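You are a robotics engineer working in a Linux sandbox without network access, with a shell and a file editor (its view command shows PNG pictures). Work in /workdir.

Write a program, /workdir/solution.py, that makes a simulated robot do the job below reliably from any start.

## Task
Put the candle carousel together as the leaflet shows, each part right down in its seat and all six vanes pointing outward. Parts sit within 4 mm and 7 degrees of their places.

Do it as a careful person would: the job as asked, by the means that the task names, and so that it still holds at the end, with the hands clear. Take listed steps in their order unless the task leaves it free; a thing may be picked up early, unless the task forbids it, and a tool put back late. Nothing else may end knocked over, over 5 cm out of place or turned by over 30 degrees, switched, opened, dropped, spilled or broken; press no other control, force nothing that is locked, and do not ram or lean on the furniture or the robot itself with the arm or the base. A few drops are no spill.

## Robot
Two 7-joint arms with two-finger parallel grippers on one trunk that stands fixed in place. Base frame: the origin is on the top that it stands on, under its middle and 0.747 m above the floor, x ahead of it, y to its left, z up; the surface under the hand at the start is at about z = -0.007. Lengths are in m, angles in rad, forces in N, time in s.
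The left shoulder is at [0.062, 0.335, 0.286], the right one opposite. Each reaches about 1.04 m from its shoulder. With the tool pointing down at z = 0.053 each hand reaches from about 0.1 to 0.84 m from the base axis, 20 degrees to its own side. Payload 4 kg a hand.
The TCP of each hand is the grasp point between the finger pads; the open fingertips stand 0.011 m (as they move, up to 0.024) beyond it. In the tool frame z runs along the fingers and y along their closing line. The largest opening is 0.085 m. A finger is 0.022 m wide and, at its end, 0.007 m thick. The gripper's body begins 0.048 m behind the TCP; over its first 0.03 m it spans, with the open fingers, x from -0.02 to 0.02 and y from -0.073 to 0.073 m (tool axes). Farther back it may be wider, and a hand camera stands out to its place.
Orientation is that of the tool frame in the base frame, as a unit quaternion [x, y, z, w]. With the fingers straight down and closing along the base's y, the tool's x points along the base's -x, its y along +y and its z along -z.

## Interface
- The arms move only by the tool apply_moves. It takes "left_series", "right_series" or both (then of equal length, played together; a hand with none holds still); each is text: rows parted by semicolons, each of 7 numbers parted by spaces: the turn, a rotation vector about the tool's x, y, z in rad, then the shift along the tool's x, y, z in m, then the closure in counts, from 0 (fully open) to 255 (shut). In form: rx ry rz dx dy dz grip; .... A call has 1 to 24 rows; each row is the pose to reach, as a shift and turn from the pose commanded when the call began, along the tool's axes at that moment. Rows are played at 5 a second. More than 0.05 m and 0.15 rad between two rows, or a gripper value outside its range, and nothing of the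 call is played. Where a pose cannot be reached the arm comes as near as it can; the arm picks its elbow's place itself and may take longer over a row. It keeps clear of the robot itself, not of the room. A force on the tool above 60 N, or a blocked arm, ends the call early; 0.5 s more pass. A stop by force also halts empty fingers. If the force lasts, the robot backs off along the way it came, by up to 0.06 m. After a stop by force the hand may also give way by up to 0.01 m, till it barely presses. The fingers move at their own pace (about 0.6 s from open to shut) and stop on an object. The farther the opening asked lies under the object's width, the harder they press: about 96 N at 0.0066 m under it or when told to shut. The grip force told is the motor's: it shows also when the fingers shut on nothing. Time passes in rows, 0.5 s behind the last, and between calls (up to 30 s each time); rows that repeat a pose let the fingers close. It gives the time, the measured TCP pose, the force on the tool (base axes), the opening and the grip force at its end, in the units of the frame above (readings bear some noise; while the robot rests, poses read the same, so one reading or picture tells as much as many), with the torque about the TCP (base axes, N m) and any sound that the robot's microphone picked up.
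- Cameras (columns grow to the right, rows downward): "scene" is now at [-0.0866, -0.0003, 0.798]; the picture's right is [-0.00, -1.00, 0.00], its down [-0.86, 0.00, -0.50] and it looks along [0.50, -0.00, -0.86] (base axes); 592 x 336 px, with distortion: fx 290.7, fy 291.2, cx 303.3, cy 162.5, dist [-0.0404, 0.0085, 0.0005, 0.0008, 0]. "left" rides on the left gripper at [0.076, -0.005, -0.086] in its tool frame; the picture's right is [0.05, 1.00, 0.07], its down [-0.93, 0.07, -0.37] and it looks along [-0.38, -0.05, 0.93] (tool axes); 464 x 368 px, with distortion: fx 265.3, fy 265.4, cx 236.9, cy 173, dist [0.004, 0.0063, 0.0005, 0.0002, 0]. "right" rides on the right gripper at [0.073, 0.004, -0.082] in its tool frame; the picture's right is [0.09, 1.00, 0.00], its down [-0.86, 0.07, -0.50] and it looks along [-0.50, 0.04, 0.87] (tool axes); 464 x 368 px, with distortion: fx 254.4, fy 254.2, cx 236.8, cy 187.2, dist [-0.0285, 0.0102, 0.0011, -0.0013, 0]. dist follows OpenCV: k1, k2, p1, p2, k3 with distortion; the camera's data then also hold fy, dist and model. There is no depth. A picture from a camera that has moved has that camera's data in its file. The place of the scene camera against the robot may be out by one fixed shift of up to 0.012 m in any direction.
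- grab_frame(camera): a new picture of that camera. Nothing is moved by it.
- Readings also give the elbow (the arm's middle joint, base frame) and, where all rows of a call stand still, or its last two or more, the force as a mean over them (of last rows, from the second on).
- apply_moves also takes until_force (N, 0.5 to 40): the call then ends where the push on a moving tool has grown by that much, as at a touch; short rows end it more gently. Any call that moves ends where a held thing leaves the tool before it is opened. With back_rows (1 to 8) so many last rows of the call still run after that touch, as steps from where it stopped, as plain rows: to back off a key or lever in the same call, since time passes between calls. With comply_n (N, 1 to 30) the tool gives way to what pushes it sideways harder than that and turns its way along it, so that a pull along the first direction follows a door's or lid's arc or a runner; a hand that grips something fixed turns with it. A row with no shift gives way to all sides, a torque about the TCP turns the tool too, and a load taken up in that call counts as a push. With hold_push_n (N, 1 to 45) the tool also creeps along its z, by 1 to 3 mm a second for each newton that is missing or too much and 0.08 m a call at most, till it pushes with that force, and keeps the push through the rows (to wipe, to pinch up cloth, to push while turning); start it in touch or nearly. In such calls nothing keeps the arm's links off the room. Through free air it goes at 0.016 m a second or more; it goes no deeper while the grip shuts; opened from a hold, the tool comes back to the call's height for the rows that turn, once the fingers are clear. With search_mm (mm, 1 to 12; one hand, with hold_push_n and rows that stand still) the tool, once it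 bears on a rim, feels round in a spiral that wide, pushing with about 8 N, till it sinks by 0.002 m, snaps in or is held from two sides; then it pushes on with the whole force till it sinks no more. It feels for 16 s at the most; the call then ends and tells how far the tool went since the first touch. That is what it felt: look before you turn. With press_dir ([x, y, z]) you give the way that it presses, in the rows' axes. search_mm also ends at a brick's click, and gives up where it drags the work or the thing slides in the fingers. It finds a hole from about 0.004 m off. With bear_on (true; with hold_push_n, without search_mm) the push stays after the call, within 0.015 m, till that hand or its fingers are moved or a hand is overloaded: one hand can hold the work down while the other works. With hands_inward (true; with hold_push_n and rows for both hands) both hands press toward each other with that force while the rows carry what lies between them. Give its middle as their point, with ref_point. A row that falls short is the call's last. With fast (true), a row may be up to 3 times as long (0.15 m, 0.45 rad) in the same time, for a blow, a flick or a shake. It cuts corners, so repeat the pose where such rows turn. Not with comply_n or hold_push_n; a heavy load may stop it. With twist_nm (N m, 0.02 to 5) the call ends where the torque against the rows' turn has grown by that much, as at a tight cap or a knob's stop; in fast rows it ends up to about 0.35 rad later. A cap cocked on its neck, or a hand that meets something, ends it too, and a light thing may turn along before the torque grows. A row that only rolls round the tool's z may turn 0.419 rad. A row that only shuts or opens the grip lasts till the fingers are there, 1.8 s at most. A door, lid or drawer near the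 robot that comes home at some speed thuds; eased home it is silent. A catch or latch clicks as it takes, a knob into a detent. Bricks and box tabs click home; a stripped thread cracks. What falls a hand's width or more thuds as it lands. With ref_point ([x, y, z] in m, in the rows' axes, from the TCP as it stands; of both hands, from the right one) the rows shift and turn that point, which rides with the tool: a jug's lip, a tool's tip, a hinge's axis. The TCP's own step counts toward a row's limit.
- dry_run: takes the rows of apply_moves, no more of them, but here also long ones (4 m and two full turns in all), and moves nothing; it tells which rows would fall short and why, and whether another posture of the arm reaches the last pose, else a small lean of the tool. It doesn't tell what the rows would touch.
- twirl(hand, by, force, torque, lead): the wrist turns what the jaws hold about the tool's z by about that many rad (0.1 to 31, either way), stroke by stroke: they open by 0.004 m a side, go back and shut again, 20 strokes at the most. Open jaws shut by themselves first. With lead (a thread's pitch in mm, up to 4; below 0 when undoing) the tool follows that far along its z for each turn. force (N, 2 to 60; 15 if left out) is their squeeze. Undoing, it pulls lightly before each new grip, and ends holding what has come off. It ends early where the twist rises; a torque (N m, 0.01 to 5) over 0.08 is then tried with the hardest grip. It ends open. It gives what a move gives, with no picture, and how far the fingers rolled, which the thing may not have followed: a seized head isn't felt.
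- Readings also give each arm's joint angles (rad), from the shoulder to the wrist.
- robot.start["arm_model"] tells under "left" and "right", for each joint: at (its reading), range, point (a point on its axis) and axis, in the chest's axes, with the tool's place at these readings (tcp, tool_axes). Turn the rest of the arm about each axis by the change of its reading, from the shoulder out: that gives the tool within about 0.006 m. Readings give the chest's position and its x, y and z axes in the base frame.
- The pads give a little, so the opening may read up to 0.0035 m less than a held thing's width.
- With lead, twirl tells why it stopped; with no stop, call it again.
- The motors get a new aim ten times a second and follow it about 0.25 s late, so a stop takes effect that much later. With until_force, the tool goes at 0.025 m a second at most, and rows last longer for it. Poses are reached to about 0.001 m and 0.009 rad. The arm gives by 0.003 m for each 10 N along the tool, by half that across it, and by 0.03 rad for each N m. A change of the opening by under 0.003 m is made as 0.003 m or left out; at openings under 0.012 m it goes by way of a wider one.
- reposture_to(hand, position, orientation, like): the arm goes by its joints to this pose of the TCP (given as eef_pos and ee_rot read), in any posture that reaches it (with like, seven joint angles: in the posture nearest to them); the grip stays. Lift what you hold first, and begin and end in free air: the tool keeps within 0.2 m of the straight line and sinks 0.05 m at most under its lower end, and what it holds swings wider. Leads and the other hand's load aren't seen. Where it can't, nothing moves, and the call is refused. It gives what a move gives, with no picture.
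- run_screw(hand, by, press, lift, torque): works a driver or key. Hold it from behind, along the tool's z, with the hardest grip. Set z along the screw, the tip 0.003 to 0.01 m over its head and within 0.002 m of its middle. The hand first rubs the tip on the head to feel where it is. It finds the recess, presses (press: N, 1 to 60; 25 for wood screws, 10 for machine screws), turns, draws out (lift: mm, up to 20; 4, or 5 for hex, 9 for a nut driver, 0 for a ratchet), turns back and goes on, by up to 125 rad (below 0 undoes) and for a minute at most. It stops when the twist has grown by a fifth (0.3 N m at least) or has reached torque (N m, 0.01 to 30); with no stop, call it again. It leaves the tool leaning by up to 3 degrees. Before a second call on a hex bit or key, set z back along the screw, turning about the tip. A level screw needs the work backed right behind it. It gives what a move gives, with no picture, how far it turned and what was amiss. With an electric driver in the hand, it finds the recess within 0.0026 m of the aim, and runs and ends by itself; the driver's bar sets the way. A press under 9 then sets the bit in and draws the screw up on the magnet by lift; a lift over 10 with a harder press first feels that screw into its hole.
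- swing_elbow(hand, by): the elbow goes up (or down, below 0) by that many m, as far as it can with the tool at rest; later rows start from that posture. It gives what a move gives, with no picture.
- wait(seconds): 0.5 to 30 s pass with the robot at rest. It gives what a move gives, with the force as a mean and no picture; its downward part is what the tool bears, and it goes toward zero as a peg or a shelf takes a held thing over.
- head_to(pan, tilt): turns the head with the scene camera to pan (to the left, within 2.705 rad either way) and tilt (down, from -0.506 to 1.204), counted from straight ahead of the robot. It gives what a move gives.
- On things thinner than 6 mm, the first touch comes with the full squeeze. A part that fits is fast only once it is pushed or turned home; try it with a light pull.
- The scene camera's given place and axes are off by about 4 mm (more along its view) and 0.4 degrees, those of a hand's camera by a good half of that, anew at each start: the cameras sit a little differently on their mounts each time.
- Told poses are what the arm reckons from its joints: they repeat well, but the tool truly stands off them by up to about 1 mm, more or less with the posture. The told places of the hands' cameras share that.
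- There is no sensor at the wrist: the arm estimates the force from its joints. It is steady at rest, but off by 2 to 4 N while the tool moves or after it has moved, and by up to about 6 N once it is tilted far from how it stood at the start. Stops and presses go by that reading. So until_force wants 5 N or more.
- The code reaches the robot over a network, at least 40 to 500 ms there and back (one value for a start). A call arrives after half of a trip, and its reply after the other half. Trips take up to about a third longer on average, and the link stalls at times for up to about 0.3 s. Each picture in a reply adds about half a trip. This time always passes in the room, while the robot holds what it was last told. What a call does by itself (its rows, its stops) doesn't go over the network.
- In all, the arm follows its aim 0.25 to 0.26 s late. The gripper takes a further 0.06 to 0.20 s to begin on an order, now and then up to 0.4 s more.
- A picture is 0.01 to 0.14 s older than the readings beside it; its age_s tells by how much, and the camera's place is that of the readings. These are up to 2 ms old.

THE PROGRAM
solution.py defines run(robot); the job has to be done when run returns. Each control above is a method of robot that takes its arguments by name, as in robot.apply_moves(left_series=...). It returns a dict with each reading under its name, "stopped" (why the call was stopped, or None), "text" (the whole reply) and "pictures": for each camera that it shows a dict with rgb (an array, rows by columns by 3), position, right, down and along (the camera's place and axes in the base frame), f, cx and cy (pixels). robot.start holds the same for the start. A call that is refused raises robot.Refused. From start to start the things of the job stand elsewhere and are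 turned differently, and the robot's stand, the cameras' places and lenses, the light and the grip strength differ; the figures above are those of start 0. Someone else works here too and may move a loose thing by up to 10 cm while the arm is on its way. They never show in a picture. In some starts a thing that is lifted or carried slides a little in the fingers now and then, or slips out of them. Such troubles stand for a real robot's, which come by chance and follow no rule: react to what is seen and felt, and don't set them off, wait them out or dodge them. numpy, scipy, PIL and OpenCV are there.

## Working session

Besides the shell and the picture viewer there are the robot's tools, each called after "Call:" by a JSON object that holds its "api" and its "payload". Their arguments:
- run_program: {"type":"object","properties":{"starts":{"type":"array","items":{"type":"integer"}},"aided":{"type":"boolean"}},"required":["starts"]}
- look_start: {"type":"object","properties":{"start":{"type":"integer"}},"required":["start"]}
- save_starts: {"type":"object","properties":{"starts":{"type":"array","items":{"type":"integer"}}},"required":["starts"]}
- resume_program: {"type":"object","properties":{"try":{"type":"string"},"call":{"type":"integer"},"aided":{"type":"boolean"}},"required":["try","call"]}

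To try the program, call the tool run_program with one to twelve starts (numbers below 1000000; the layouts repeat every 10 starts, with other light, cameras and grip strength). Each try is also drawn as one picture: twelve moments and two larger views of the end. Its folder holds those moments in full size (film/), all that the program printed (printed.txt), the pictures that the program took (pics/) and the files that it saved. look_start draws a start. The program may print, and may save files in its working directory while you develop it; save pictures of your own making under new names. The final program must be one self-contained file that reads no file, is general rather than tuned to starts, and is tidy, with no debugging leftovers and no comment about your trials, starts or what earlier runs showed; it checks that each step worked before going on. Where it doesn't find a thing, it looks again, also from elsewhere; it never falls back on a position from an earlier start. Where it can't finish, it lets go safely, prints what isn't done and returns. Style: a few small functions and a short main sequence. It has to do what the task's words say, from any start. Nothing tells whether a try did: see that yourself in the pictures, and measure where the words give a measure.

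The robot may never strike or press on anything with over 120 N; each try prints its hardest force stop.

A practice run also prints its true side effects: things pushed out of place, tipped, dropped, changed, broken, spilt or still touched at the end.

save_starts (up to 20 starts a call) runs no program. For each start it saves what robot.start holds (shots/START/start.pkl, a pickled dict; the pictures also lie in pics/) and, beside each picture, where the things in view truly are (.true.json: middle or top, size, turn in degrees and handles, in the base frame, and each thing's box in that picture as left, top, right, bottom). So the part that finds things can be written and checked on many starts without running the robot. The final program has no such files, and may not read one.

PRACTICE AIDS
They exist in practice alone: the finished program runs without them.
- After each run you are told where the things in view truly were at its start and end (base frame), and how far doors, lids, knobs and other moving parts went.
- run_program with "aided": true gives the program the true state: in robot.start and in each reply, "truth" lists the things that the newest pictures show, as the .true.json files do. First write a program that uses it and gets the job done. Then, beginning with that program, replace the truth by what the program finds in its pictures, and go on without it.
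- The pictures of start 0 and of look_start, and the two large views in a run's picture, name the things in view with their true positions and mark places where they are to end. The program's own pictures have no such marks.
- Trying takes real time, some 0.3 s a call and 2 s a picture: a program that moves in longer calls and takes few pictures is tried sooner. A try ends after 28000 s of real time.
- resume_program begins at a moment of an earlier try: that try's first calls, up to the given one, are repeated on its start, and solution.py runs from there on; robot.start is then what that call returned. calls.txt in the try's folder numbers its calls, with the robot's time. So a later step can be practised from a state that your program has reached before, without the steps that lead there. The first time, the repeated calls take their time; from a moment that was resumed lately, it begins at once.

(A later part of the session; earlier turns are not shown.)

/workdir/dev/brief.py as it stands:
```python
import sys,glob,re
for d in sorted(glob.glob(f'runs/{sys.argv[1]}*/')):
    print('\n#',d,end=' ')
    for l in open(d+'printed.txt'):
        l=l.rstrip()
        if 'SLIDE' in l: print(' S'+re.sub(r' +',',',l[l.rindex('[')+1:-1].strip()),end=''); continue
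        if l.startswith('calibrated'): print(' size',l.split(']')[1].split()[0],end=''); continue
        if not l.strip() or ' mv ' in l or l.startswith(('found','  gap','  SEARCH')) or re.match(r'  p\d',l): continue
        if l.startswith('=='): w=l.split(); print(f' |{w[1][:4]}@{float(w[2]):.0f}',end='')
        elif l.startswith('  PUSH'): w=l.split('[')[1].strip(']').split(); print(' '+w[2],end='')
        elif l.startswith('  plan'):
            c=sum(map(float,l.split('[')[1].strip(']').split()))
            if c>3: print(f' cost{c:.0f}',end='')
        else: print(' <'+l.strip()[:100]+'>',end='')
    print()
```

Call:
{"api": "run_program", "payload": {"starts": [100,101,102,103,104,105,106,107,108,109,114,115], "aided": true}}

```text
start 100: the program ran to its end; ended at 835 s after 441 calls; force stops 0; side effects: none; picture: runs/017_start100/film.png
truly, at the start (base frame, m): carousel base middle [0.391, -0.154, 0.013], turned 137.0 degrees; turntable middle [0.209, -0.06, 0.066], turned 142.0 degrees; toy fir middle [0.165, 0.245, 0.021], turned 160.0 degrees; toy snowman middle [0.337, 0.068, 0.02], turned -177.0 degrees; turned post middle [0.417, 0.069, 0.055], turned 99.0 degrees; turned post middle [0.374, 0.015, 0.055], turned 115.0 degrees; cross beam middle [0.555, -0.101, -0.002], turned 142.0 degrees; small candle middle [0.259, 0.102, 0.025], turned 96.0 degrees; small candle middle [0.361, 0.183, 0.025], turned 116.0 degrees; small candle middle [0.375, 0.125, 0.025], turned 95.0 degrees; small candle middle [0.315, 0.167, 0.025], turned 140.0 degrees; vane hub middle [0.484, -0.326, 0.005], turned -156.0 degrees; vane middle [0.698, -0.294, 0.013], turned -46.0 degrees; vane middle [0.661, -0.33, 0.013], turned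 -46.0 degrees; vane middle [0.624, -0.365, 0.013], turned -46.0 degrees; vane middle [0.586, -0.401, 0.013], turned -46.0 degrees
truly, at the end (base frame, m): carousel base middle [0.39, -0.155, 0.013], turned 137.0 degrees; turntable middle [0.39, -0.155, 0.085], turned 103.0 degrees; toy snowman middle [0.361, -0.162, 0.047], turned 148.0 degrees; turned post middle [0.443, -0.204, 0.071], turned 60.0 degrees; turned post middle [0.337, -0.106, 0.071], turned 72.0 degrees; cross beam middle [0.39, -0.156, 0.124], turned 137.0 degrees; small candle middle [0.373, -0.227, 0.044], turned -23.0 degrees; small candle middle [0.319, -0.177, 0.044], turned 115.0 degrees; small candle middle [0.407, -0.083, 0.044], turned -41.0 degrees; small candle middle [0.461, -0.134, 0.044], turned 165.0 degrees; vane hub middle [0.39, -0.155, 0.153], turned -114.0 degrees; vane middle [0.326, -0.162, 0.164], turned -174.0 degrees; vane middle [0.455, -0.149, 0.163], turned 6.0 degrees; vane middle [0.417, -0.096, 0.164], turned 66.0 degrees; vane middle [0.353, -0.103, 0.164], turned 126.0 degrees; vane middle [0.364, -0.214, 0.164], turned -114.0 degrees

start 101: the program ran to its end; ended at 877 s after 449 calls; force stops 0; side effects: none; picture: runs/017_start101/film.png
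truly, at the start (base frame, m): carousel base middle [0.416, -0.053, 0.018], turned 146.0 degrees; turntable middle [0.205, 0.044, 0.073], turned 164.0 degrees; toy fir middle [0.159, 0.152, 0.027], turned -58.0 degrees; toy snowman middle [0.124, -0.099, 0.026], turned 76.0 degrees; turned post middle [0.332, 0.106, 0.062], turned 157.0 degrees; turned post middle [0.41, 0.163, 0.062], turned 121.0 degrees; cross beam middle [0.538, 0.043, 0.003], turned 143.0 degrees; small candle middle [0.363, 0.151, 0.031], turned 129.0 degrees; small candle middle [0.262, 0.178, 0.031], turned 129.0 degrees; small candle middle [0.327, 0.244, 0.031], turned 141.0 degrees; small candle middle [0.304, 0.159, 0.031], turned 167.0 degrees; vane hub middle [0.528, -0.196, 0.01], turned -47.0 degrees; vane middle [0.767, -0.171, 0.019], turned -46.0 degrees; vane middle [0.729, -0.208, 0.019], turned -46.0 degrees; vane middle [0.69, -0.245, 0.019], turned -46.0 degrees; vane middle [0.651, -0.282, 0.019], turned -46.0 degrees
truly, at the end (base frame, m): carousel base middle [0.417, -0.053, 0.018], turned 146.0 degrees; turntable middle [0.417, -0.052, 0.094], turned 138.0 degrees; toy snowman middle [0.395, -0.076, 0.054], turned -26.0 degrees; turned post middle [0.354, -0.011, 0.079], turned 119.0 degrees; turned post middle [0.478, -0.094, 0.079], turned 80.0 degrees; cross beam middle [0.417, -0.053, 0.134], turned 146.0 degrees; small candle middle [0.422, 0.024, 0.05], turned -33.0 degrees; small candle middle [0.348, -0.086, 0.05], turned -21.0 degrees; small candle middle [0.486, -0.019, 0.05], turned 64.0 degrees; small candle middle [0.411, -0.129, 0.05], turned -26.0 degrees; vane hub middle [0.417, -0.053, 0.164], turned -47.0 degrees; vane middle [0.482, -0.038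, 0.175], turned 13.0 degrees; vane middle [0.371, -0.003, 0.176], turned 133.0 degrees; vane middle [0.352, -0.068, 0.176], turned -167.0 degrees; vane middle [0.437, 0.011, 0.176], turned 73.0 degrees; vane middle [0.462, -0.102, 0.174], turned -47.0 degrees

start 102: the program ran to its end; ended at 821 s after 446 calls; force stops 0; side effects: none; picture: runs/017_start102/film.png
truly, at the start (base frame, m): carousel base middle [0.389, -0.102, 0.014], turned 127.0 degrees; turntable middle [0.198, 0.04, 0.067], turned 150.0 degrees; toy fir middle [0.217, -0.204, 0.023], turned 32.0 degrees; toy snowman middle [0.191, 0.189, 0.022], turned 158.0 degrees; turned post middle [0.325, 0.063, 0.056], turned 142.0 degrees; turned post middle [0.26, 0.144, 0.056], turned 163.0 degrees; cross beam middle [0.565, 0.002, 0.0], turned 117.0 degrees; small candle middle [0.436, 0.146, 0.027], turned 166.0 degrees; small candle middle [0.365, 0.198, 0.027], turned 107.0 degrees; small candle middle [0.334, 0.13, 0.027], turned 165.0 degrees; small candle middle [0.306, 0.245, 0.027], turned 159.0 degrees; vane hub middle [0.488, -0.244, 0.006], turned 172.0 degrees; vane middle [0.727, -0.357, 0.001], turned 33.0 degrees; vane middle [0.716, -0.2, 0.015], turned -44.0 degrees; vane middle [0.68, -0.237, 0.015], turned -44.0 degrees; vane middle [0.644, -0.274, 0.015], turned -44.0 degrees
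truly, at the end (base frame, m): carousel base middle [0.389, -0.102, 0.014], turned 127.0 degrees; turntable middle [0.389, -0.102, 0.087], turned 139.0 degrees; toy snowman middle [0.368, -0.125, 0.048], turned 136.0 degrees; turned post middle [0.345, -0.044, 0.073], turned 153.0 degrees; turned post middle [0.431, -0.159, 0.073], turned 89.0 degrees; cross beam middle [0.388, -0.101, 0.125], turned -53.0 degrees; small candle middle [0.462, -0.093, 0.045], turned 78.0 degrees; small candle middle [0.359, -0.169, 0.045], turned 153.0 degrees; small candle middle [0.417, -0.034, 0.045], turned 173.0 degrees; small candle middle [0.315, -0.11, 0.045], turned 50.0 degrees; vane hub middle [0.388, -0.101, 0.154], turned -53.0 degrees; vane middle [0.413, -0.042, 0.164], turned 67.0 degrees; vane middle [0.452, -0.093, 0.166], turned 7.0 degrees; vane middle [0.324, -0.109, 0.165], turned -173.0 degrees; vane middle [0.427, -0.153, 0.166], turned -53.0 degrees; vane middle [0.35, -0.05, 0.164], turned 127.0 degrees

start 103: the program ran to its end; ended at 1088 s after 535 calls; force stops 0; side effects: none; picture: runs/017_start103/film.png
truly, at the start (base frame, m): carousel base middle [0.383, -0.082, 0.019], turned -58.0 degrees; turntable middle [0.096, -0.105, 0.076], turned 62.0 degrees; toy fir middle [0.237, 0.193, 0.028], turned 108.0 degrees; toy snowman middle [0.143, 0.045, 0.027], turned -69.0 degrees; turned post middle [0.414, 0.103, 0.064], turned 171.0 degrees; turned post middle [0.228, 0.066, 0.064], turned 142.0 degrees; cross beam middle [0.573, 0.0, 0.004], turned 138.0 degrees; small candle middle [0.258, 0.131, 0.032], turned 165.0 degrees; small candle middle [0.32, 0.142, 0.032], turned 127.0 degrees; small candle middle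 [0.33, 0.101, 0.032], turned 104.0 degrees; small candle middle [0.279, 0.244, 0.032], turned 125.0 degrees; vane hub middle [0.584, -0.161, 0.011], turned -142.0 degrees; vane middle [0.769, -0.173, 0.02], turned -46.0 degrees; vane middle [0.729, -0.211, 0.02], turned -46.0 degrees; vane middle [0.689, -0.249, 0.02], turned -46.0 degrees; vane middle [0.649, -0.288, 0.02], turned -46.0 degrees
truly, at the end (base frame, m): carousel base middle [0.381, -0.08, 0.019], turned -58.0 degrees; turntable middle [0.381, -0.08, 0.097], turned -8.0 degrees; toy fir middle [0.377, -0.112, 0.057], turned 56.0 degrees; toy snowman middle [0.386, -0.048, 0.056], turned -64.0 degrees; turned post middle [0.422, -0.145, 0.082], turned 123.0 degrees; turned post middle [0.34, -0.015, 0.082], turned 137.0 degrees; cross beam middle [0.381, -0.079, 0.138], turned 122.0 degrees; small candle middle [0.302, -0.083, 0.052], turned -91.0 degrees; small candle middle [0.418, -0.01, 0.052], turned 62.0 degrees; small candle middle [0.345, -0.15, 0.052], turned 68.0 degrees; small candle middle [0.46, -0.077, 0.052], turned 101.0 degrees; vane hub middle [0.381, -0.08, 0.169], turned -118.0 degrees; vane middle [0.418, -0.138, 0.182], turned -58.0 degrees; vane middle [0.312, -0.082, 0.181], turned -178.0 degrees; vane middle [0.45, -0.077, 0.181], turned 2.0 degrees; vane middle [0.349, -0.14, 0.182], turned -118.0 degrees

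start 104: the program ran to its end; ended at 947 s after 536 calls; force stops 0; side effects: none; picture: runs/017_start104/film.png
truly, at the start (base frame, m): carousel base middle [0.449, -0.05, 0.013], turned 154.0 degrees; turntable middle [0.155, -0.133, 0.068], turned -155.0 degrees; toy fir middle [0.187, 0.209, 0.022], turned -134.0 degrees; toy snowman middle [0.281, 0.182, 0.02], turned -28.0 degrees; turned post middle [0.332, 0.051, 0.056], turned 113.0 degrees; turned post middle [0.356, 0.101, 0.056], turned 126.0 degrees; cross beam middle [0.527, 0.083, -0.002], turned -36.0 degrees; small candle middle [0.431, 0.192, 0.026], turned 134.0 degrees; small candle middle [0.373, 0.134, 0.026], turned 110.0 degrees; small candle middle [0.314, 0.217, 0.026], turned 176.0 degrees; small candle middle [0.23, 0.202, 0.026], turned 158.0 degrees; vane hub middle [0.661, -0.071, 0.004], turned -1.0 degrees; vane middle [0.879, -0.237, -0.001], turned -78.0 degrees; vane middle [0.735, -0.175, 0.014], turned -39.0 degrees; vane middle [0.701, -0.217, 0.014], turned -39.0 degrees; vane middle [0.667, -0.258, 0.014], turned -39.0 degrees
truly, at the end (base frame, m): carousel base middle [0.45, -0.05, 0.013], turned 154.0 degrees; turntable middle [0.45, -0.05, 0.088], turned 155.0 degrees; toy fir middle [0.436, -0.079, 0.05], turned -134.0 degrees; turned post middle [0.383, -0.017, 0.073], turned 80.0 degrees; turned post middle [0.517, -0.083, 0.073], turned 87.0 degrees; cross beam middle [0.449, -0.05, 0.128], turned -26.0 degrees; small candle middle [0.514, -0.007, 0.045], turned 69.0 degrees; small candle middle [0.445, 0.026, 0.045], turned 151.0 degrees; small candle middle [0.455, -0.126, 0.045], turned 64.0 degrees; small candle middle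 [0.386, -0.092, 0.045], turned 76.0 degrees; vane hub middle [0.45, -0.05, 0.158], turned 62.0 degrees; vane middle [0.517, -0.047, 0.168], turned 2.0 degrees; vane middle [0.415, 0.007, 0.17], turned 122.0 degrees; vane middle [0.42, -0.109, 0.17], turned -118.0 degrees; vane middle [0.481, 0.009, 0.168], turned 63.0 degrees; vane middle [0.486, -0.106, 0.169], turned -58.0 degrees

start 105: the program ran to its end; ended at 931 s after 450 calls; force stops 0; side effects: none; picture: runs/017_start105/film.png
truly, at the start (base frame, m): carousel base middle [0.34, -0.17, 0.013], turned 118.0 degrees; turntable middle [0.137, -0.064, 0.069], turned -52.0 degrees; toy fir middle [0.059, 0.078, 0.022], turned 149.0 degrees; toy snowman middle [0.129, 0.077, 0.021], turned 95.0 degrees; turned post middle [0.288, 0.035, 0.058], turned 159.0 degrees; turned post middle [0.207, 0.071, 0.058], turned 160.0 degrees; cross beam middle [0.432, -0.01, -0.002], turned -37.0 degrees; small candle middle [0.337, 0.062, 0.026], turned 162.0 degrees; small candle middle [0.263, 0.004, 0.026], turned 104.0 degrees; small candle middle [0.265, 0.066, 0.026], turned 173.0 degrees; small candle middle [0.254, 0.155, 0.026], turned 131.0 degrees; vane hub middle [0.598, -0.117, 0.005], turned -99.0 degrees; vane middle [0.765, -0.225, -0.001], turned -24.0 degrees; vane middle [0.663, -0.244, 0.014], turned -40.0 degrees; vane middle [0.628, -0.286, 0.014], turned -40.0 degrees; vane middle [0.593, -0.329, 0.014], turned -40.0 degrees
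truly, at the end (base frame, m): carousel base middle [0.34, -0.17, 0.013], turned 118.0 degrees; turntable middle [0.34, -0.17, 0.09], turned -2.0 degrees; toy fir middle [0.341, -0.138, 0.051], turned 176.0 degrees; toy snowman middle [0.338, -0.202, 0.049], turned -53.0 degrees; turned post middle [0.304, -0.103, 0.075], turned 158.0 degrees; turned post middle [0.375, -0.238, 0.075], turned 86.0 degrees; cross beam middle [0.34, -0.17, 0.131], turned 118.0 degrees; small candle middle [0.382, -0.104, 0.046], turned 119.0 degrees; small candle middle [0.261, -0.167, 0.046], turned -72.0 degrees; small candle middle [0.298, -0.237, 0.046], turned 46.0 degrees; small candle middle [0.418, -0.173, 0.046], turned 110.0 degrees; vane hub middle [0.34, -0.17, 0.162], turned -124.0 degrees; vane middle [0.31, -0.108, 0.172], turned 116.0 degrees; vane middle [0.408, -0.174, 0.173], turned -4.0 degrees; vane middle [0.271, -0.165, 0.173], turned 176.0 degrees; vane middle [0.378, -0.113, 0.172], turned 56.0 degrees

start 106: the program ran to its end; ended at 901 s after 472 calls; force stops 0; side effects: none; picture: runs/017_start106/film.png
truly, at the start (base frame, m): carousel base middle [0.414, -0.212, 0.011], turned -9.0 degrees; turntable middle [0.191, -0.073, 0.065], turned -1.0 degrees; toy fir middle [0.158, 0.077, 0.02], turned 135.0 degrees; toy snowman middle [0.259, 0.079, 0.019], turned 9.0 degrees; turned post middle [0.285, 0.022, 0.054], turned 121.0 degrees; turned post middle [0.212, 0.043, 0.054], turned 168.0 degrees; cross beam middle [0.443, 0.025, -0.004], turned -34.0 degrees; small candle middle [0.399, -0.003, 0.024], turned 161.0 degrees; small candle middle [0.311, 0.073, 0.024], turned 121.0 degrees; small candle middle [0.189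, 0.132, 0.024], turned 157.0 degrees; small candle middle [0.079, 0.149, 0.024], turned 165.0 degrees; vane hub middle [0.563, -0.074, 0.003], turned -149.0 degrees; vane middle [0.773, -0.219, 0.012], turned -45.0 degrees; vane middle [0.736, -0.257, 0.012], turned -45.0 degrees; vane middle [0.698, -0.294, 0.012], turned -45.0 degrees; vane middle [0.661, -0.332, 0.012], turned -45.0 degrees
truly, at the end (base frame, m): carousel base middle [0.413, -0.212, 0.011], turned -9.0 degrees; turntable middle [0.414, -0.212, 0.085], turned -42.0 degrees; toy fir middle [0.434, -0.189, 0.047], turned 106.0 degrees; turned post middle [0.486, -0.223, 0.071], turned 91.0 degrees; turned post middle [0.34, -0.2, 0.071], turned 104.0 degrees; cross beam middle [0.414, -0.212, 0.125], turned -9.0 degrees; small candle middle [0.441, -0.282, 0.043], turned 98.0 degrees; small candle middle [0.461, -0.153, 0.043], turned 117.0 degrees; small candle middle [0.386, -0.141, 0.043], turned 63.0 degrees; small candle middle [0.366, -0.271, 0.043], turned 65.0 degrees; vane hub middle [0.414, -0.212, 0.155], turned -129.0 degrees; vane middle [0.437, -0.274, 0.166], turned -69.0 degrees; vane middle [0.372, -0.263, 0.166], turned -129.0 degrees; vane middle [0.479, -0.222, 0.166], turned -9.0 degrees; vane middle [0.456, -0.16, 0.166], turned 51.0 degrees; vane middle [0.39, -0.15, 0.166], turned 111.0 degrees

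start 107: the program ran to its end; ended at 855 s after 441 calls; force stops 0; side effects: none; picture: runs/017_start107/film.png
truly, at the start (base frame, m): carousel base middle [0.38, -0.15, 0.014], turned 166.0 degrees; turntable middle [0.14, -0.052, 0.069], turned 156.0 degrees; toy fir middle [0.337, 0.19, 0.023], turned -82.0 degrees; toy snowman middle [0.079, 0.129, 0.022], turned -108.0 degrees; turned post middle [0.259, -0.019, 0.057], turned 139.0 degrees; turned post middle [0.286, 0.048, 0.057], turned 155.0 degrees; cross beam middle [0.467, -0.012, 0.0], turned 140.0 degrees; small candle middle [0.359, 0.079, 0.027], turned 121.0 degrees; small candle middle [0.251, 0.082, 0.027], turned 107.0 degrees; small candle middle [0.149, 0.133, 0.027], turned 110.0 degrees; small candle middle [0.211, 0.159, 0.027], turned 151.0 degrees; vane hub middle [0.624, -0.107, 0.006], turned 154.0 degrees; vane middle [0.723, -0.257, 0.015], turned -42.0 degrees; vane middle [0.687, -0.296, 0.015], turned -42.0 degrees; vane middle [0.652, -0.335, 0.015], turned -42.0 degrees; vane middle [0.616, -0.374, 0.015], turned -42.0 degrees
truly, at the end (base frame, m): carousel base middle [0.38, -0.15, 0.014], turned 166.0 degrees; turntable middle [0.38, -0.15, 0.088], turned 164.0 degrees; toy fir middle [0.388, -0.12, 0.051], turned -157.0 degrees; turned post middle [0.451, -0.168, 0.074], turned 109.0 degrees; turned post middle [0.308, -0.132, 0.074], turned 132.0 degrees; cross beam middle [0.38, -0.15, 0.128], turned 166.0 degrees; small candle middle [0.433, -0.096, 0.046], turned 57.0 degrees; small candle middle [0.359, -0.078, 0.046], turned 72.0 degrees; small candle middle [0.401, -0.223, 0.046], turned -19.0 degrees; small candle middle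 [0.327, -0.204, 0.046], turned 88.0 degrees; vane hub middle [0.38, -0.15, 0.158], turned -178.0 degrees; vane middle [0.314, -0.152, 0.168], turned -178.0 degrees; vane middle [0.446, -0.148, 0.169], turned 2.0 degrees; vane middle [0.349, -0.208, 0.169], turned -118.0 degrees; vane middle [0.411, -0.092, 0.169], turned 62.0 degrees; vane middle [0.345, -0.094, 0.168], turned 122.0 degrees

start 108: the program ran to its end; ended at 967 s after 465 calls; force stops 0; side effects: none; picture: runs/017_start108/film.png
truly, at the start (base frame, m): carousel base middle [0.403, -0.11, 0.011], turned 148.0 degrees; turntable middle [0.185, -0.07, 0.068], turned 32.0 degrees; toy fir middle [0.107, 0.252, 0.021], turned 100.0 degrees; toy snowman middle [0.238, 0.11, 0.019], turned -120.0 degrees; turned post middle [0.275, 0.047, 0.056], turned 177.0 degrees; turned post middle [0.187, 0.054, 0.056], turned 153.0 degrees; cross beam middle [0.475, 0.034, -0.004], turned 150.0 degrees; small candle middle [0.341, 0.09, 0.025], turned 120.0 degrees; small candle middle [0.298, 0.126, 0.025], turned 148.0 degrees; small candle middle [0.191, 0.116, 0.025], turned 123.0 degrees; small candle middle [0.24, 0.17, 0.025], turned 112.0 degrees; vane hub middle [0.619, -0.076, 0.003], turned -16.0 degrees; vane middle [0.847, -0.249, -0.003], turned -29.0 degrees; vane middle [0.721, -0.243, 0.012], turned -43.0 degrees; vane middle [0.684, -0.283, 0.012], turned -43.0 degrees; vane middle [0.646, -0.323, 0.012], turned -43.0 degrees
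truly, at the end (base frame, m): carousel base middle [0.403, -0.11, 0.011], turned 149.0 degrees; turntable middle [0.404, -0.11, 0.088], turned 29.0 degrees; toy fir middle [0.388, -0.082, 0.049], turned -85.0 degrees; turned post middle [0.468, -0.15, 0.073], turned 142.0 degrees; turned post middle [0.338, -0.07, 0.073], turned 118.0 degrees; cross beam middle [0.404, -0.11, 0.129], turned 149.0 degrees; small candle middle [0.405, -0.032, 0.044], turned 79.0 degrees; small candle middle [0.335, -0.148, 0.044], turned 103.0 degrees; small candle middle [0.401, -0.188, 0.044], turned 106.0 degrees; small candle middle [0.472, -0.073, 0.044], turned 16.0 degrees; vane hub middle [0.404, -0.11, 0.16], turned -1.0 degrees; vane middle [0.437, -0.17, 0.17], turned -61.0 degrees; vane middle [0.336, -0.109, 0.171], turned 179.0 degrees; vane middle [0.438, -0.052, 0.172], turned 59.0 degrees; vane middle [0.369, -0.169, 0.17], turned -121.0 degrees; vane middle [0.472, -0.112, 0.171], turned -1.0 degrees

start 109: the program ran to its end; ended at 784 s after 446 calls; force stops 0; side effects: none; picture: runs/017_start109/film.png
truly, at the start (base frame, m): carousel base middle [0.429, -0.122, 0.015], turned 156.0 degrees; turntable middle [0.126, -0.087, 0.07], turned 105.0 degrees; toy fir middle [0.392, 0.073, 0.024], turned 45.0 degrees; toy snowman middle [0.427, 0.164, 0.022], turned 35.0 degrees; turned post middle [0.441, 0.1, 0.058], turned 134.0 degrees; turned post middle [0.22, 0.027, 0.058], turned 113.0 degrees; cross beam middle [0.55, 0.02, 0.0], turned 132.0 degrees; small candle middle [0.473, 0.147, 0.028], turned 134.0 degrees; small candle middle [0.29, 0.055, 0.028], turned 130.0 degrees; small candle middle [0.367, 0.213, 0.028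], turned 162.0 degrees; small candle middle [0.319, 0.229, 0.028], turned 96.0 degrees; vane hub middle [0.652, -0.087, 0.006], turned -142.0 degrees; vane middle [0.768, -0.213, 0.016], turned -49.0 degrees; vane middle [0.727, -0.248, 0.015], turned -49.0 degrees; vane middle [0.686, -0.283, 0.016], turned -49.0 degrees; vane middle [0.645, -0.318, 0.015], turned -49.0 degrees
truly, at the end (base frame, m): carousel base middle [0.429, -0.122, 0.015], turned 156.0 degrees; turntable middle [0.429, -0.122, 0.09], turned 135.0 degrees; toy fir middle [0.451, -0.1, 0.052], turned -57.0 degrees; toy snowman middle [0.406, -0.144, 0.05], turned 144.0 degrees; turned post middle [0.497, -0.153, 0.076], turned 111.0 degrees; turned post middle [0.36, -0.091, 0.076], turned 69.0 degrees; cross beam middle [0.428, -0.122, 0.131], turned 156.0 degrees; small candle middle [0.366, -0.167, 0.047], turned 115.0 degrees; small candle middle [0.436, -0.199, 0.047], turned 30.0 degrees; small candle middle [0.491, -0.077, 0.047], turned 130.0 degrees; small candle middle [0.421, -0.045, 0.047], turned 69.0 degrees; vane hub middle [0.429, -0.122, 0.161], turned -113.0 degrees; vane middle [0.495, -0.114, 0.172], turned 7.0 degrees; vane middle [0.388, -0.068, 0.172], turned 127.0 degrees; vane middle [0.362, -0.129, 0.172], turned -173.0 degrees; vane middle [0.469, -0.176, 0.172], turned -53.0 degrees

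start 114: the program ran to its end; ended at 1898 s after 906 calls; force stops 0; side effects: none; picture: runs/017_start114/film.png
truly, at the start (base frame, m): carousel base middle [0.449, -0.05, 0.013], turned 154.0 degrees; turntable middle [0.155, -0.133, 0.068], turned -155.0 degrees; toy fir middle [0.187, 0.209, 0.022], turned -134.0 degrees; toy snowman middle [0.281, 0.182, 0.02], turned -28.0 degrees; turned post middle [0.332, 0.051, 0.056], turned 113.0 degrees; turned post middle [0.356, 0.101, 0.056], turned 126.0 degrees; cross beam middle [0.527, 0.083, -0.002], turned -36.0 degrees; small candle middle [0.431, 0.192, 0.026], turned 134.0 degrees; small candle middle [0.373, 0.134, 0.026], turned 110.0 degrees; small candle middle [0.314, 0.217, 0.026], turned 176.0 degrees; small candle middle [0.23, 0.202, 0.026], turned 158.0 degrees; vane hub middle [0.661, -0.071, 0.004], turned -1.0 degrees; vane middle [0.879, -0.235, -0.001], turned -80.0 degrees; vane middle [0.735, -0.175, 0.014], turned -39.0 degrees; vane middle [0.701, -0.217, 0.014], turned -39.0 degrees; vane middle [0.667, -0.258, 0.014], turned -39.0 degrees
truly, at the end (base frame, m): carousel base middle [0.362, 0.031, 0.013], turned -179.0 degrees; turntable middle [0.362, 0.031, 0.088], turned 152.0 degrees; toy fir middle [0.347, 0.003, 0.05], turned -138.0 degrees; toy snowman middle [0.377, 0.059, 0.048], turned 138.0 degrees; turned post middle [0.288, 0.03, 0.073], turned 112.0 degrees; turned post middle [0.437, 0.032, 0.073], turned -120.0 degrees; cross beam middle [0.362, 0.031, 0.128], turned 1.0 degrees; small candle middle [0.325, -0.036, 0.045], turned 99.0 degrees; small candle middle [0.323, 0.097, 0.045], turned -175.0 degrees; small candle middle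 [0.4, 0.098, 0.045], turned 142.0 degrees; small candle middle [0.401, -0.035, 0.045], turned 71.0 degrees; vane hub middle [0.362, 0.031, 0.158], turned 84.0 degrees; vane middle [0.354, -0.036, 0.169], turned -96.0 degrees; vane middle [0.308, 0.07, 0.168], turned 144.0 degrees; vane middle [0.3, 0.004, 0.168], turned -156.0 degrees; vane middle [0.485, -0.157, -0.001], turned 60.0 degrees

start 115: the program ran to its end; ended at 991 s after 521 calls; force stops 0; side effects: none; picture: runs/017_start115/film.png
truly, at the start (base frame, m): carousel base middle [0.34, -0.17, 0.013], turned 118.0 degrees; turntable middle [0.137, -0.064, 0.069], turned -52.0 degrees; toy fir middle [0.059, 0.078, 0.022], turned 149.0 degrees; toy snowman middle [0.129, 0.077, 0.021], turned 95.0 degrees; turned post middle [0.288, 0.035, 0.058], turned 159.0 degrees; turned post middle [0.207, 0.071, 0.058], turned 160.0 degrees; cross beam middle [0.432, -0.01, -0.002], turned -37.0 degrees; small candle middle [0.337, 0.062, 0.026], turned 162.0 degrees; small candle middle [0.263, 0.004, 0.026], turned 104.0 degrees; small candle middle [0.265, 0.066, 0.026], turned 173.0 degrees; small candle middle [0.254, 0.155, 0.026], turned 131.0 degrees; vane hub middle [0.598, -0.117, 0.005], turned -99.0 degrees; vane middle [0.766, -0.23, -0.001], turned -23.0 degrees; vane middle [0.663, -0.244, 0.014], turned -40.0 degrees; vane middle [0.628, -0.286, 0.014], turned -40.0 degrees; vane middle [0.593, -0.329, 0.014], turned -40.0 degrees
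truly, at the end (base frame, m): carousel base middle [0.339, -0.17, 0.013], turned 118.0 degrees; turntable middle [0.339, -0.17, 0.09], turned -7.0 degrees; toy fir middle [0.343, -0.138, 0.051], turned 156.0 degrees; toy snowman middle [0.335, -0.202, 0.049], turned -57.0 degrees; turned post middle [0.338, -0.054, 0.012], turned 17.0 degrees; turned post middle [0.317, -0.064, 0.027], turned 154.0 degrees; cross beam middle [0.432, -0.01, -0.002], turned -37.0 degrees; small candle middle [0.381, -0.104, 0.046], turned -155.0 degrees; small candle middle [0.261, -0.167, 0.046], turned -8.0 degrees; small candle middle [0.297, -0.237, 0.046], turned 43.0 degrees; small candle middle [0.417, -0.173, 0.046], turned 108.0 degrees; vane hub middle [0.598, -0.117, 0.005], turned -99.0 degrees; vane middle [0.766, -0.23, -0.001], turned -23.0 degrees; vane middle [0.663, -0.244, 0.014], turned -40.0 degrees; vane middle [0.628, -0.286, 0.014], turned -40.0 degrees; vane middle [0.593, -0.329, 0.014], turned -40.0 degrees
```

```bash
cd /workdir; python dev/brief.py 017 | sed -E 's/ cost[0-9]+//g'
```

```text
# runs/017_start100/  |turn@0 size 0.964 0.3 |fir@142 -1.4 |snow@191 -0.6 |cand@231 -1.5 |cand@271 -0.6 |cand@316 -1. |cand@354 -0.6 |post@391 13.9 0.8 |post@429 0.1 |beam@465 0.4 |hub@500 -0.5 |vane@539 1.1 |vane@584 1.5 |vane@624 1.1 |vane@671 S8.4,0.,-1. 2.2 |vane@731 S1.,1.6,-1. 2.8 |vane@783 S1.2,1.4,-0.6 1.8

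# runs/017_start101/  |turn@0 size 0.997 1. |fir@145 -1.3 |snow@192 S0.8,0.4,1. -1.3 |cand@246 -1.2 |cand@294 -1.8 |cand@340 S0.,1.6,0. S0.2,3.,0. S0.,3.2,0. -1. |cand@389 -0.8 |post@445 0.3 |post@481 0.2 |beam@516 0.9 |hub@553 -0.3 |vane@592 1.5 |vane@638 1.9 |vane@689 1.9 |vane@734 0.9 |vane@778 S0.4,6.,1. S1.,8.,0. S1.,7.6,0. -4.7 S0.,2.6,2.6 S0.6,2.2,3. 1.7 |vane@830 1.1

# runs/017_start102/  |turn@0 size 0.965 0.6 |fir@142 -1.2 |snow@184 -0.5 |cand@224 -1.6 |cand@263 -1.6 |cand@302 -1.5 |cand@342 -0.7 |post@382 2.1 |post@417 13.5 0.3 |beam@454 0.9 |hub@497 -0.1 |vane@542 1.9 |vane@586 1.8 |vane@626 0.6 |vane@671 1.8 |vane@722 0.9 |vane@772 3.

# runs/017_start103/  |turn@0 size 1.03 <turntable: the base is not where it was seen> |turn@147 <turntable: the base is not where it was seen> |turn@210 <turntable: the base is not where it was seen> |turn@268 S-3.2,4.4,-1.4 S-3.,6.2,-0.8 S-2.8,5.4,-0.8 S-2.8,5.4,-0.8 S-4.4,2.2,-2.4 S-2.4,6.6,-0.4 S-4.,2.,-2.2 S-1.,5.6,-1.4 S2.8,4.8,-2. S0.,4.,-2.4 0.5 |fir@345 -0.9 |snow@395 -0.9 |cand@439 -0.3 |cand@480 -0.5 |cand@523 S0.,1.2,-0.4 0.8 |cand@562 -1.2 |post@597 0.6 |post@635 -0.4 |beam@670 S-0.2,3.4,0. 1.2 |hub@704 0.1 |vane@742 0.3 |vane@784 -0.3 |vane@830 <vane: the fingers did not get it> |vane@859 -0.9 |vane@934 0.5 |vane@975 -0. |vane@1019 S0.4,1.8,-4.4 11.9 11.6 11.6 12. 11.9 12. -4.4

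# runs/017_start104/  |turn@0 size 0.993 1.2 |fir@136 -0.1 |snow@179 <snowman: the fingers met something on their way down> |snow@199 9.1 8.9 0.1 |cand@299 -0.3 |cand@339 1. |cand@375 0.6 |cand@409 2. |post@447 1.9 |post@480 1.3 |beam@510 2. |hub@541 0.3 |vane@574 1.4 |vane@613 S0.6,0.8,4. 0.9 |vane@658 -0. |vane@715 S1.2,3.6,0. S-0.8,0.6,0. S-0.8,1.4,0. 15.6 15.5 0.2 |vane@761 1. |vane@799 <REFUSED 2 [[ 0.85  0.18 -0.    2.23  1.56 -0.4   0.43]]> <REFUSED 1 [[ 0.85  0.18 -0.    2.23  1.56 -0.4   0.43]]> <vane: it had to be laid down anew> |vane@868 <REFUSED 2 [[ 0.59  0.51  0.    1.34 -0.    1.3   2.59]]> <REFUSED 1 [[ 0.85  0.72  0.    0.93 -0.    1.73  2.29]]> <REFUSED 0 [[ 0.98  0.83  0.    0.68 -0.    1.99  2.14]]> <REFUSED 0 [[ 0.85  0.72  0.    0.93 -0.    1.73  2.29]]> <REFUSED 1 [[ 0.59  0.51  0.    1.34 -0.    1.3   2.59]]> <REFUSED 0 [[ 0.72  0.6   0.    1.05 -0.    1.6   2.44]]> <REFUSED 0 [[ 0.59  0.51  0.    1.34 -0.    1.3   2.59]]> S0.2,0.2,0.8 S0.2,0.4,0.6 -0.2

# runs/017_start105/  |turn@0 size 1.017 -0.1 |fir@165 -1.8 |snow@216 -0.7 |cand@266 S0.,0.8,-1.2 0.6 |cand@309 -0.6 |cand@349 -0.1 |cand@404 -0.4 |post@451 0.9 |post@489 S0.,1.6,0. S0.,4.,0. S-0.4,4.,0. 1.3 |beam@529 1.1 |hub@573 -0.2 |vane@620 -0.3 |vane@672 <REFUSED 2 [[ 0.59  0.06  0.    1.82 -0.    1.26 -1.68]]> -0.2 |vane@732 0.1 |vane@778 -0.4 |vane@821 0.6 |vane@868 S2.,-1.4,0. 1.7

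# runs/017_start106/  |turn@0 size 0.989 <MISSED turntable p12> <turntable: a part has been moved> |turn@112 0.2 |fir@196 -1.2 |snow@242 6.8 6. 8.2 -0.6 |cand@300 -0.6 |cand@342 -1. |cand@383 -0.3 |cand@424 -0.3 |post@467 1.2 |post@505 1.3 |beam@542 1.3 |hub@578 1. |vane@613 0.4 |vane@663 1. |vane@703 0.8 |vane@751 0.4 |vane@813 0.8 |vane@860 0.6

# runs/017_start107/  |turn@0 size 0.985 0.4 |fir@154 -1.8 |snow@204 -1. |cand@256 -0.4 |cand@299 -1.7 |cand@338 -0. |cand@377 -0.3 |post@419 0.5 |post@455 1.6 |beam@489 0.8 |hub@526 0.7 |vane@563 1.9 |vane@609 0.9 |vane@649 1.1 |vane@686 0.9 |vane@736 1.8 |vane@801 0.9

# runs/017_start108/  |turn@0 size 1.019 0.6 |fir@154 <REFUSED 2 [[ 1.47  0.71 -0.    1.09  0.    1.34  0.79]]> <REFUSED 1 [[ 1.47  0.71 -0.    1.09  0.    1.34  0.79]]> <REFUSED 0 [[ 1.47  0.71 -0.    1.09  0.    1.34  0.79]]> <fir: the hand does not get there> |fir@163 <REFUSED 2 [[ 1.49  0.71  0.    1.09 -0.    1.34 -2.82]]> <REFUSED 1 [[ 1.49  0.71  0.    1.09 -0.    1.34 -2.82]]> <REFUSED 0 [[ 1.49  0.71  0.    1.09 -0.    1.34 -2.82]]> -1.7 |snow@278 -0.2 |cand@325 -2. |cand@368 -0.1 |cand@412 -1.5 |cand@451 -1.5 |post@492 1.3 |post@532 0.4 |beam@571 0.5 |hub@609 -0.5 |vane@650 0.9 |vane@706 0.9 |vane@751 1. |vane@807 1.5 |vane@860 0.9 |vane@917 0.7

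# runs/017_start109/  |turn@0 size 1.006 0.3 |fir@143 -1.6 |snow@190 <REFUSED 2 [[ 0.49  0.26  0.    1.79 -0.    1.08 -2.84]]> -0.4 |cand@239 -1.8 |cand@282 -1.4 |cand@316 -0.5 |cand@353 -0.5 |post@387 0.4 |post@421 0.8 |beam@453 1.4 |hub@486 -0.4 |vane@521 2.6 |vane@561 2.1 |vane@598 4. 2.9 |vane@643 1.1 |vane@697 2.1 |vane@738 5.3 2.2

# runs/017_start114/  |turn@0 size 0.993 -0.5 |fir@151 -0.6 |snow@197 -0.9 |cand@256 -1. |cand@295 0.4 |cand@333 -0.9 |cand@372 1.3 |post@417 14.1 13.9 14.1 13.5 13.7 13.5 13.8 13.2 13.2 13.1 12.8 12.8 S-0.4,3.4,5.8 S2.,-3.2,-10.4 15.7 15.5 15.6 15.1 15.5 15.1 15.3 15.4 15.2 15.3 14.7 14.5 <post: it does not go down into its seat> |post@532 0.6 |post@615 -0. |beam@656 0.4 |hub@699 -0.6 |vane@741 -0.3 |vane@785 <vane: it slipped out of the fingers> |vane@812 -0.5 |vane@895 S-1.6,-2.2,0.8 17. 2. |vane@944 0.2 |vane@987 <vane: it slipped out of the fingers> |vane@1034 <REFUSED 2 [[ 0.99  0.29  0.    2.08 -1.55  0.3  -2.84]]> <REFUSED 1 [[ 0.62  0.56  0.    1.44 -0.51  0.57 -1.07]]> <REFUSED 1 [[ 0.99  0.29  0.    2.08 -1.55  0.3  -2.84]]> <REFUSED 0 [[ 0.99  0.29  0.    2.08 -1.55  0.3  -2.84]]> <vane: it had to be laid down anew> |vane@1146 0.4 |vane@1229 <vane: it had to be laid down anew> |vane@1298 <vane: it had to be laid down anew> |vane@1404 <vane: the base is not where it was seen> |vane@1471 S0.,0.2,1.8 <vane: the base is not where it was seen> |vane@1516 S0.4,3.,10.6 S-0.2,-7.6,0.2 S0.2,2.2,11.4 S0.6,6.,10.4 S0.,0.,11.6 S0.2,0.6,11.4 S-1.,-8.4,2.8 S-2.6,-5.,5.2 <vane: the base is not where it was seen> |vane@1562 S1.,-2.,0. S0.2,2.,11.2 S0.2,4.,10.6 S0.4,-7.,0. S0.2,1.6,11. S0.2,0.8,11.2 S-0.4,-3.8,-1. <vane: the base is not where it was seen> |vane@1608 S0.2,3.,11. S-1.4,0.4,2.4 S0.8,7.,10. S0.2,3.4,10.6 S0.8,-2.6,1.6 S-0.4,-6.,5.2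 S0.4,2.,11.2 S0.4,-2.6,-1.6 <vane: the base is not where it was seen> |vane@1654 S0.2,1.8,11. S0.4,2.2,11.2 S0.2,-6.8,0. S0.,-7.4,0. S0.,0.2,11.2 S0.,-2.2,-2. <vane: the base is not where it was seen> |vane@1700 S0.2,3.,10.8 S0.4,3.,11. S0.2,1.8,11.2 S0.8,-3.,0. S0.8,-7.6,0.2 S1.,-1.4,4.6 S0.,-5.,-1.2 <vane: the base is not where it was seen> |vane@1744 S2.6,-2.,-0.2 S1.8,-3.6,0.2 S0.,-4.8,-1.2 <vane: the base is not where it was seen> |vane@1790 S3.,1.6,0.6 S1.6,-4.8,1. S2.,-2.4,0. S2.2,-0.6,5.2 S2.,-6.6,-4.6 S0.,-4.,-0.4 S0.2,-5.4,-1. <vane: the base is not where it was seen> |vane@1835 S1.8,-0.6,5.2 S1.4,1.,2.4 <vane: the base is not where it was seen> <Stopped: the vane could not be seated. Not in place: vane.>

# runs/017_start115/  |turn@0 size 1.021 -0.4 |fir@145 -2. |snow@187 -2. |cand@232 -1.7 |cand@270 -1.6 |cand@307 -1.6 |cand@354 0.2 |post@389 S0.8,1.8,-0.6 S0.,1.4,-0.2 S0.,1.4,0. 15.2 14.7 14.8 14.4 14.5 14.3 14.2 13.9 13.4 13.3 13. 12.9 13. 12.4 12.4 11.7 -2.6 <post: it did not stay in its seat> |post@471 33.6 33.2 33.2 32.6 32.9 13.4 12.8 12.9 12.5 12.4 12.2 -2.2 |post@563 <post: there is no room to take it> |post@582 <post: none is found> |post@610 <post: none is found> |post@649 <post: none is found> |post@689 <post: none is found> |post@726 <post: none is found> |post@761 <post: none is found> |post@796 <post: none is found> |post@831 <post: none is found> |post@868 <post: none is found> |post@904 <post: none is found> |post@941 <post: none is found> <Stopped: the post could not be seated. Not in place: post, beam, hub, vane, vane, vane, vane, vane, >
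```

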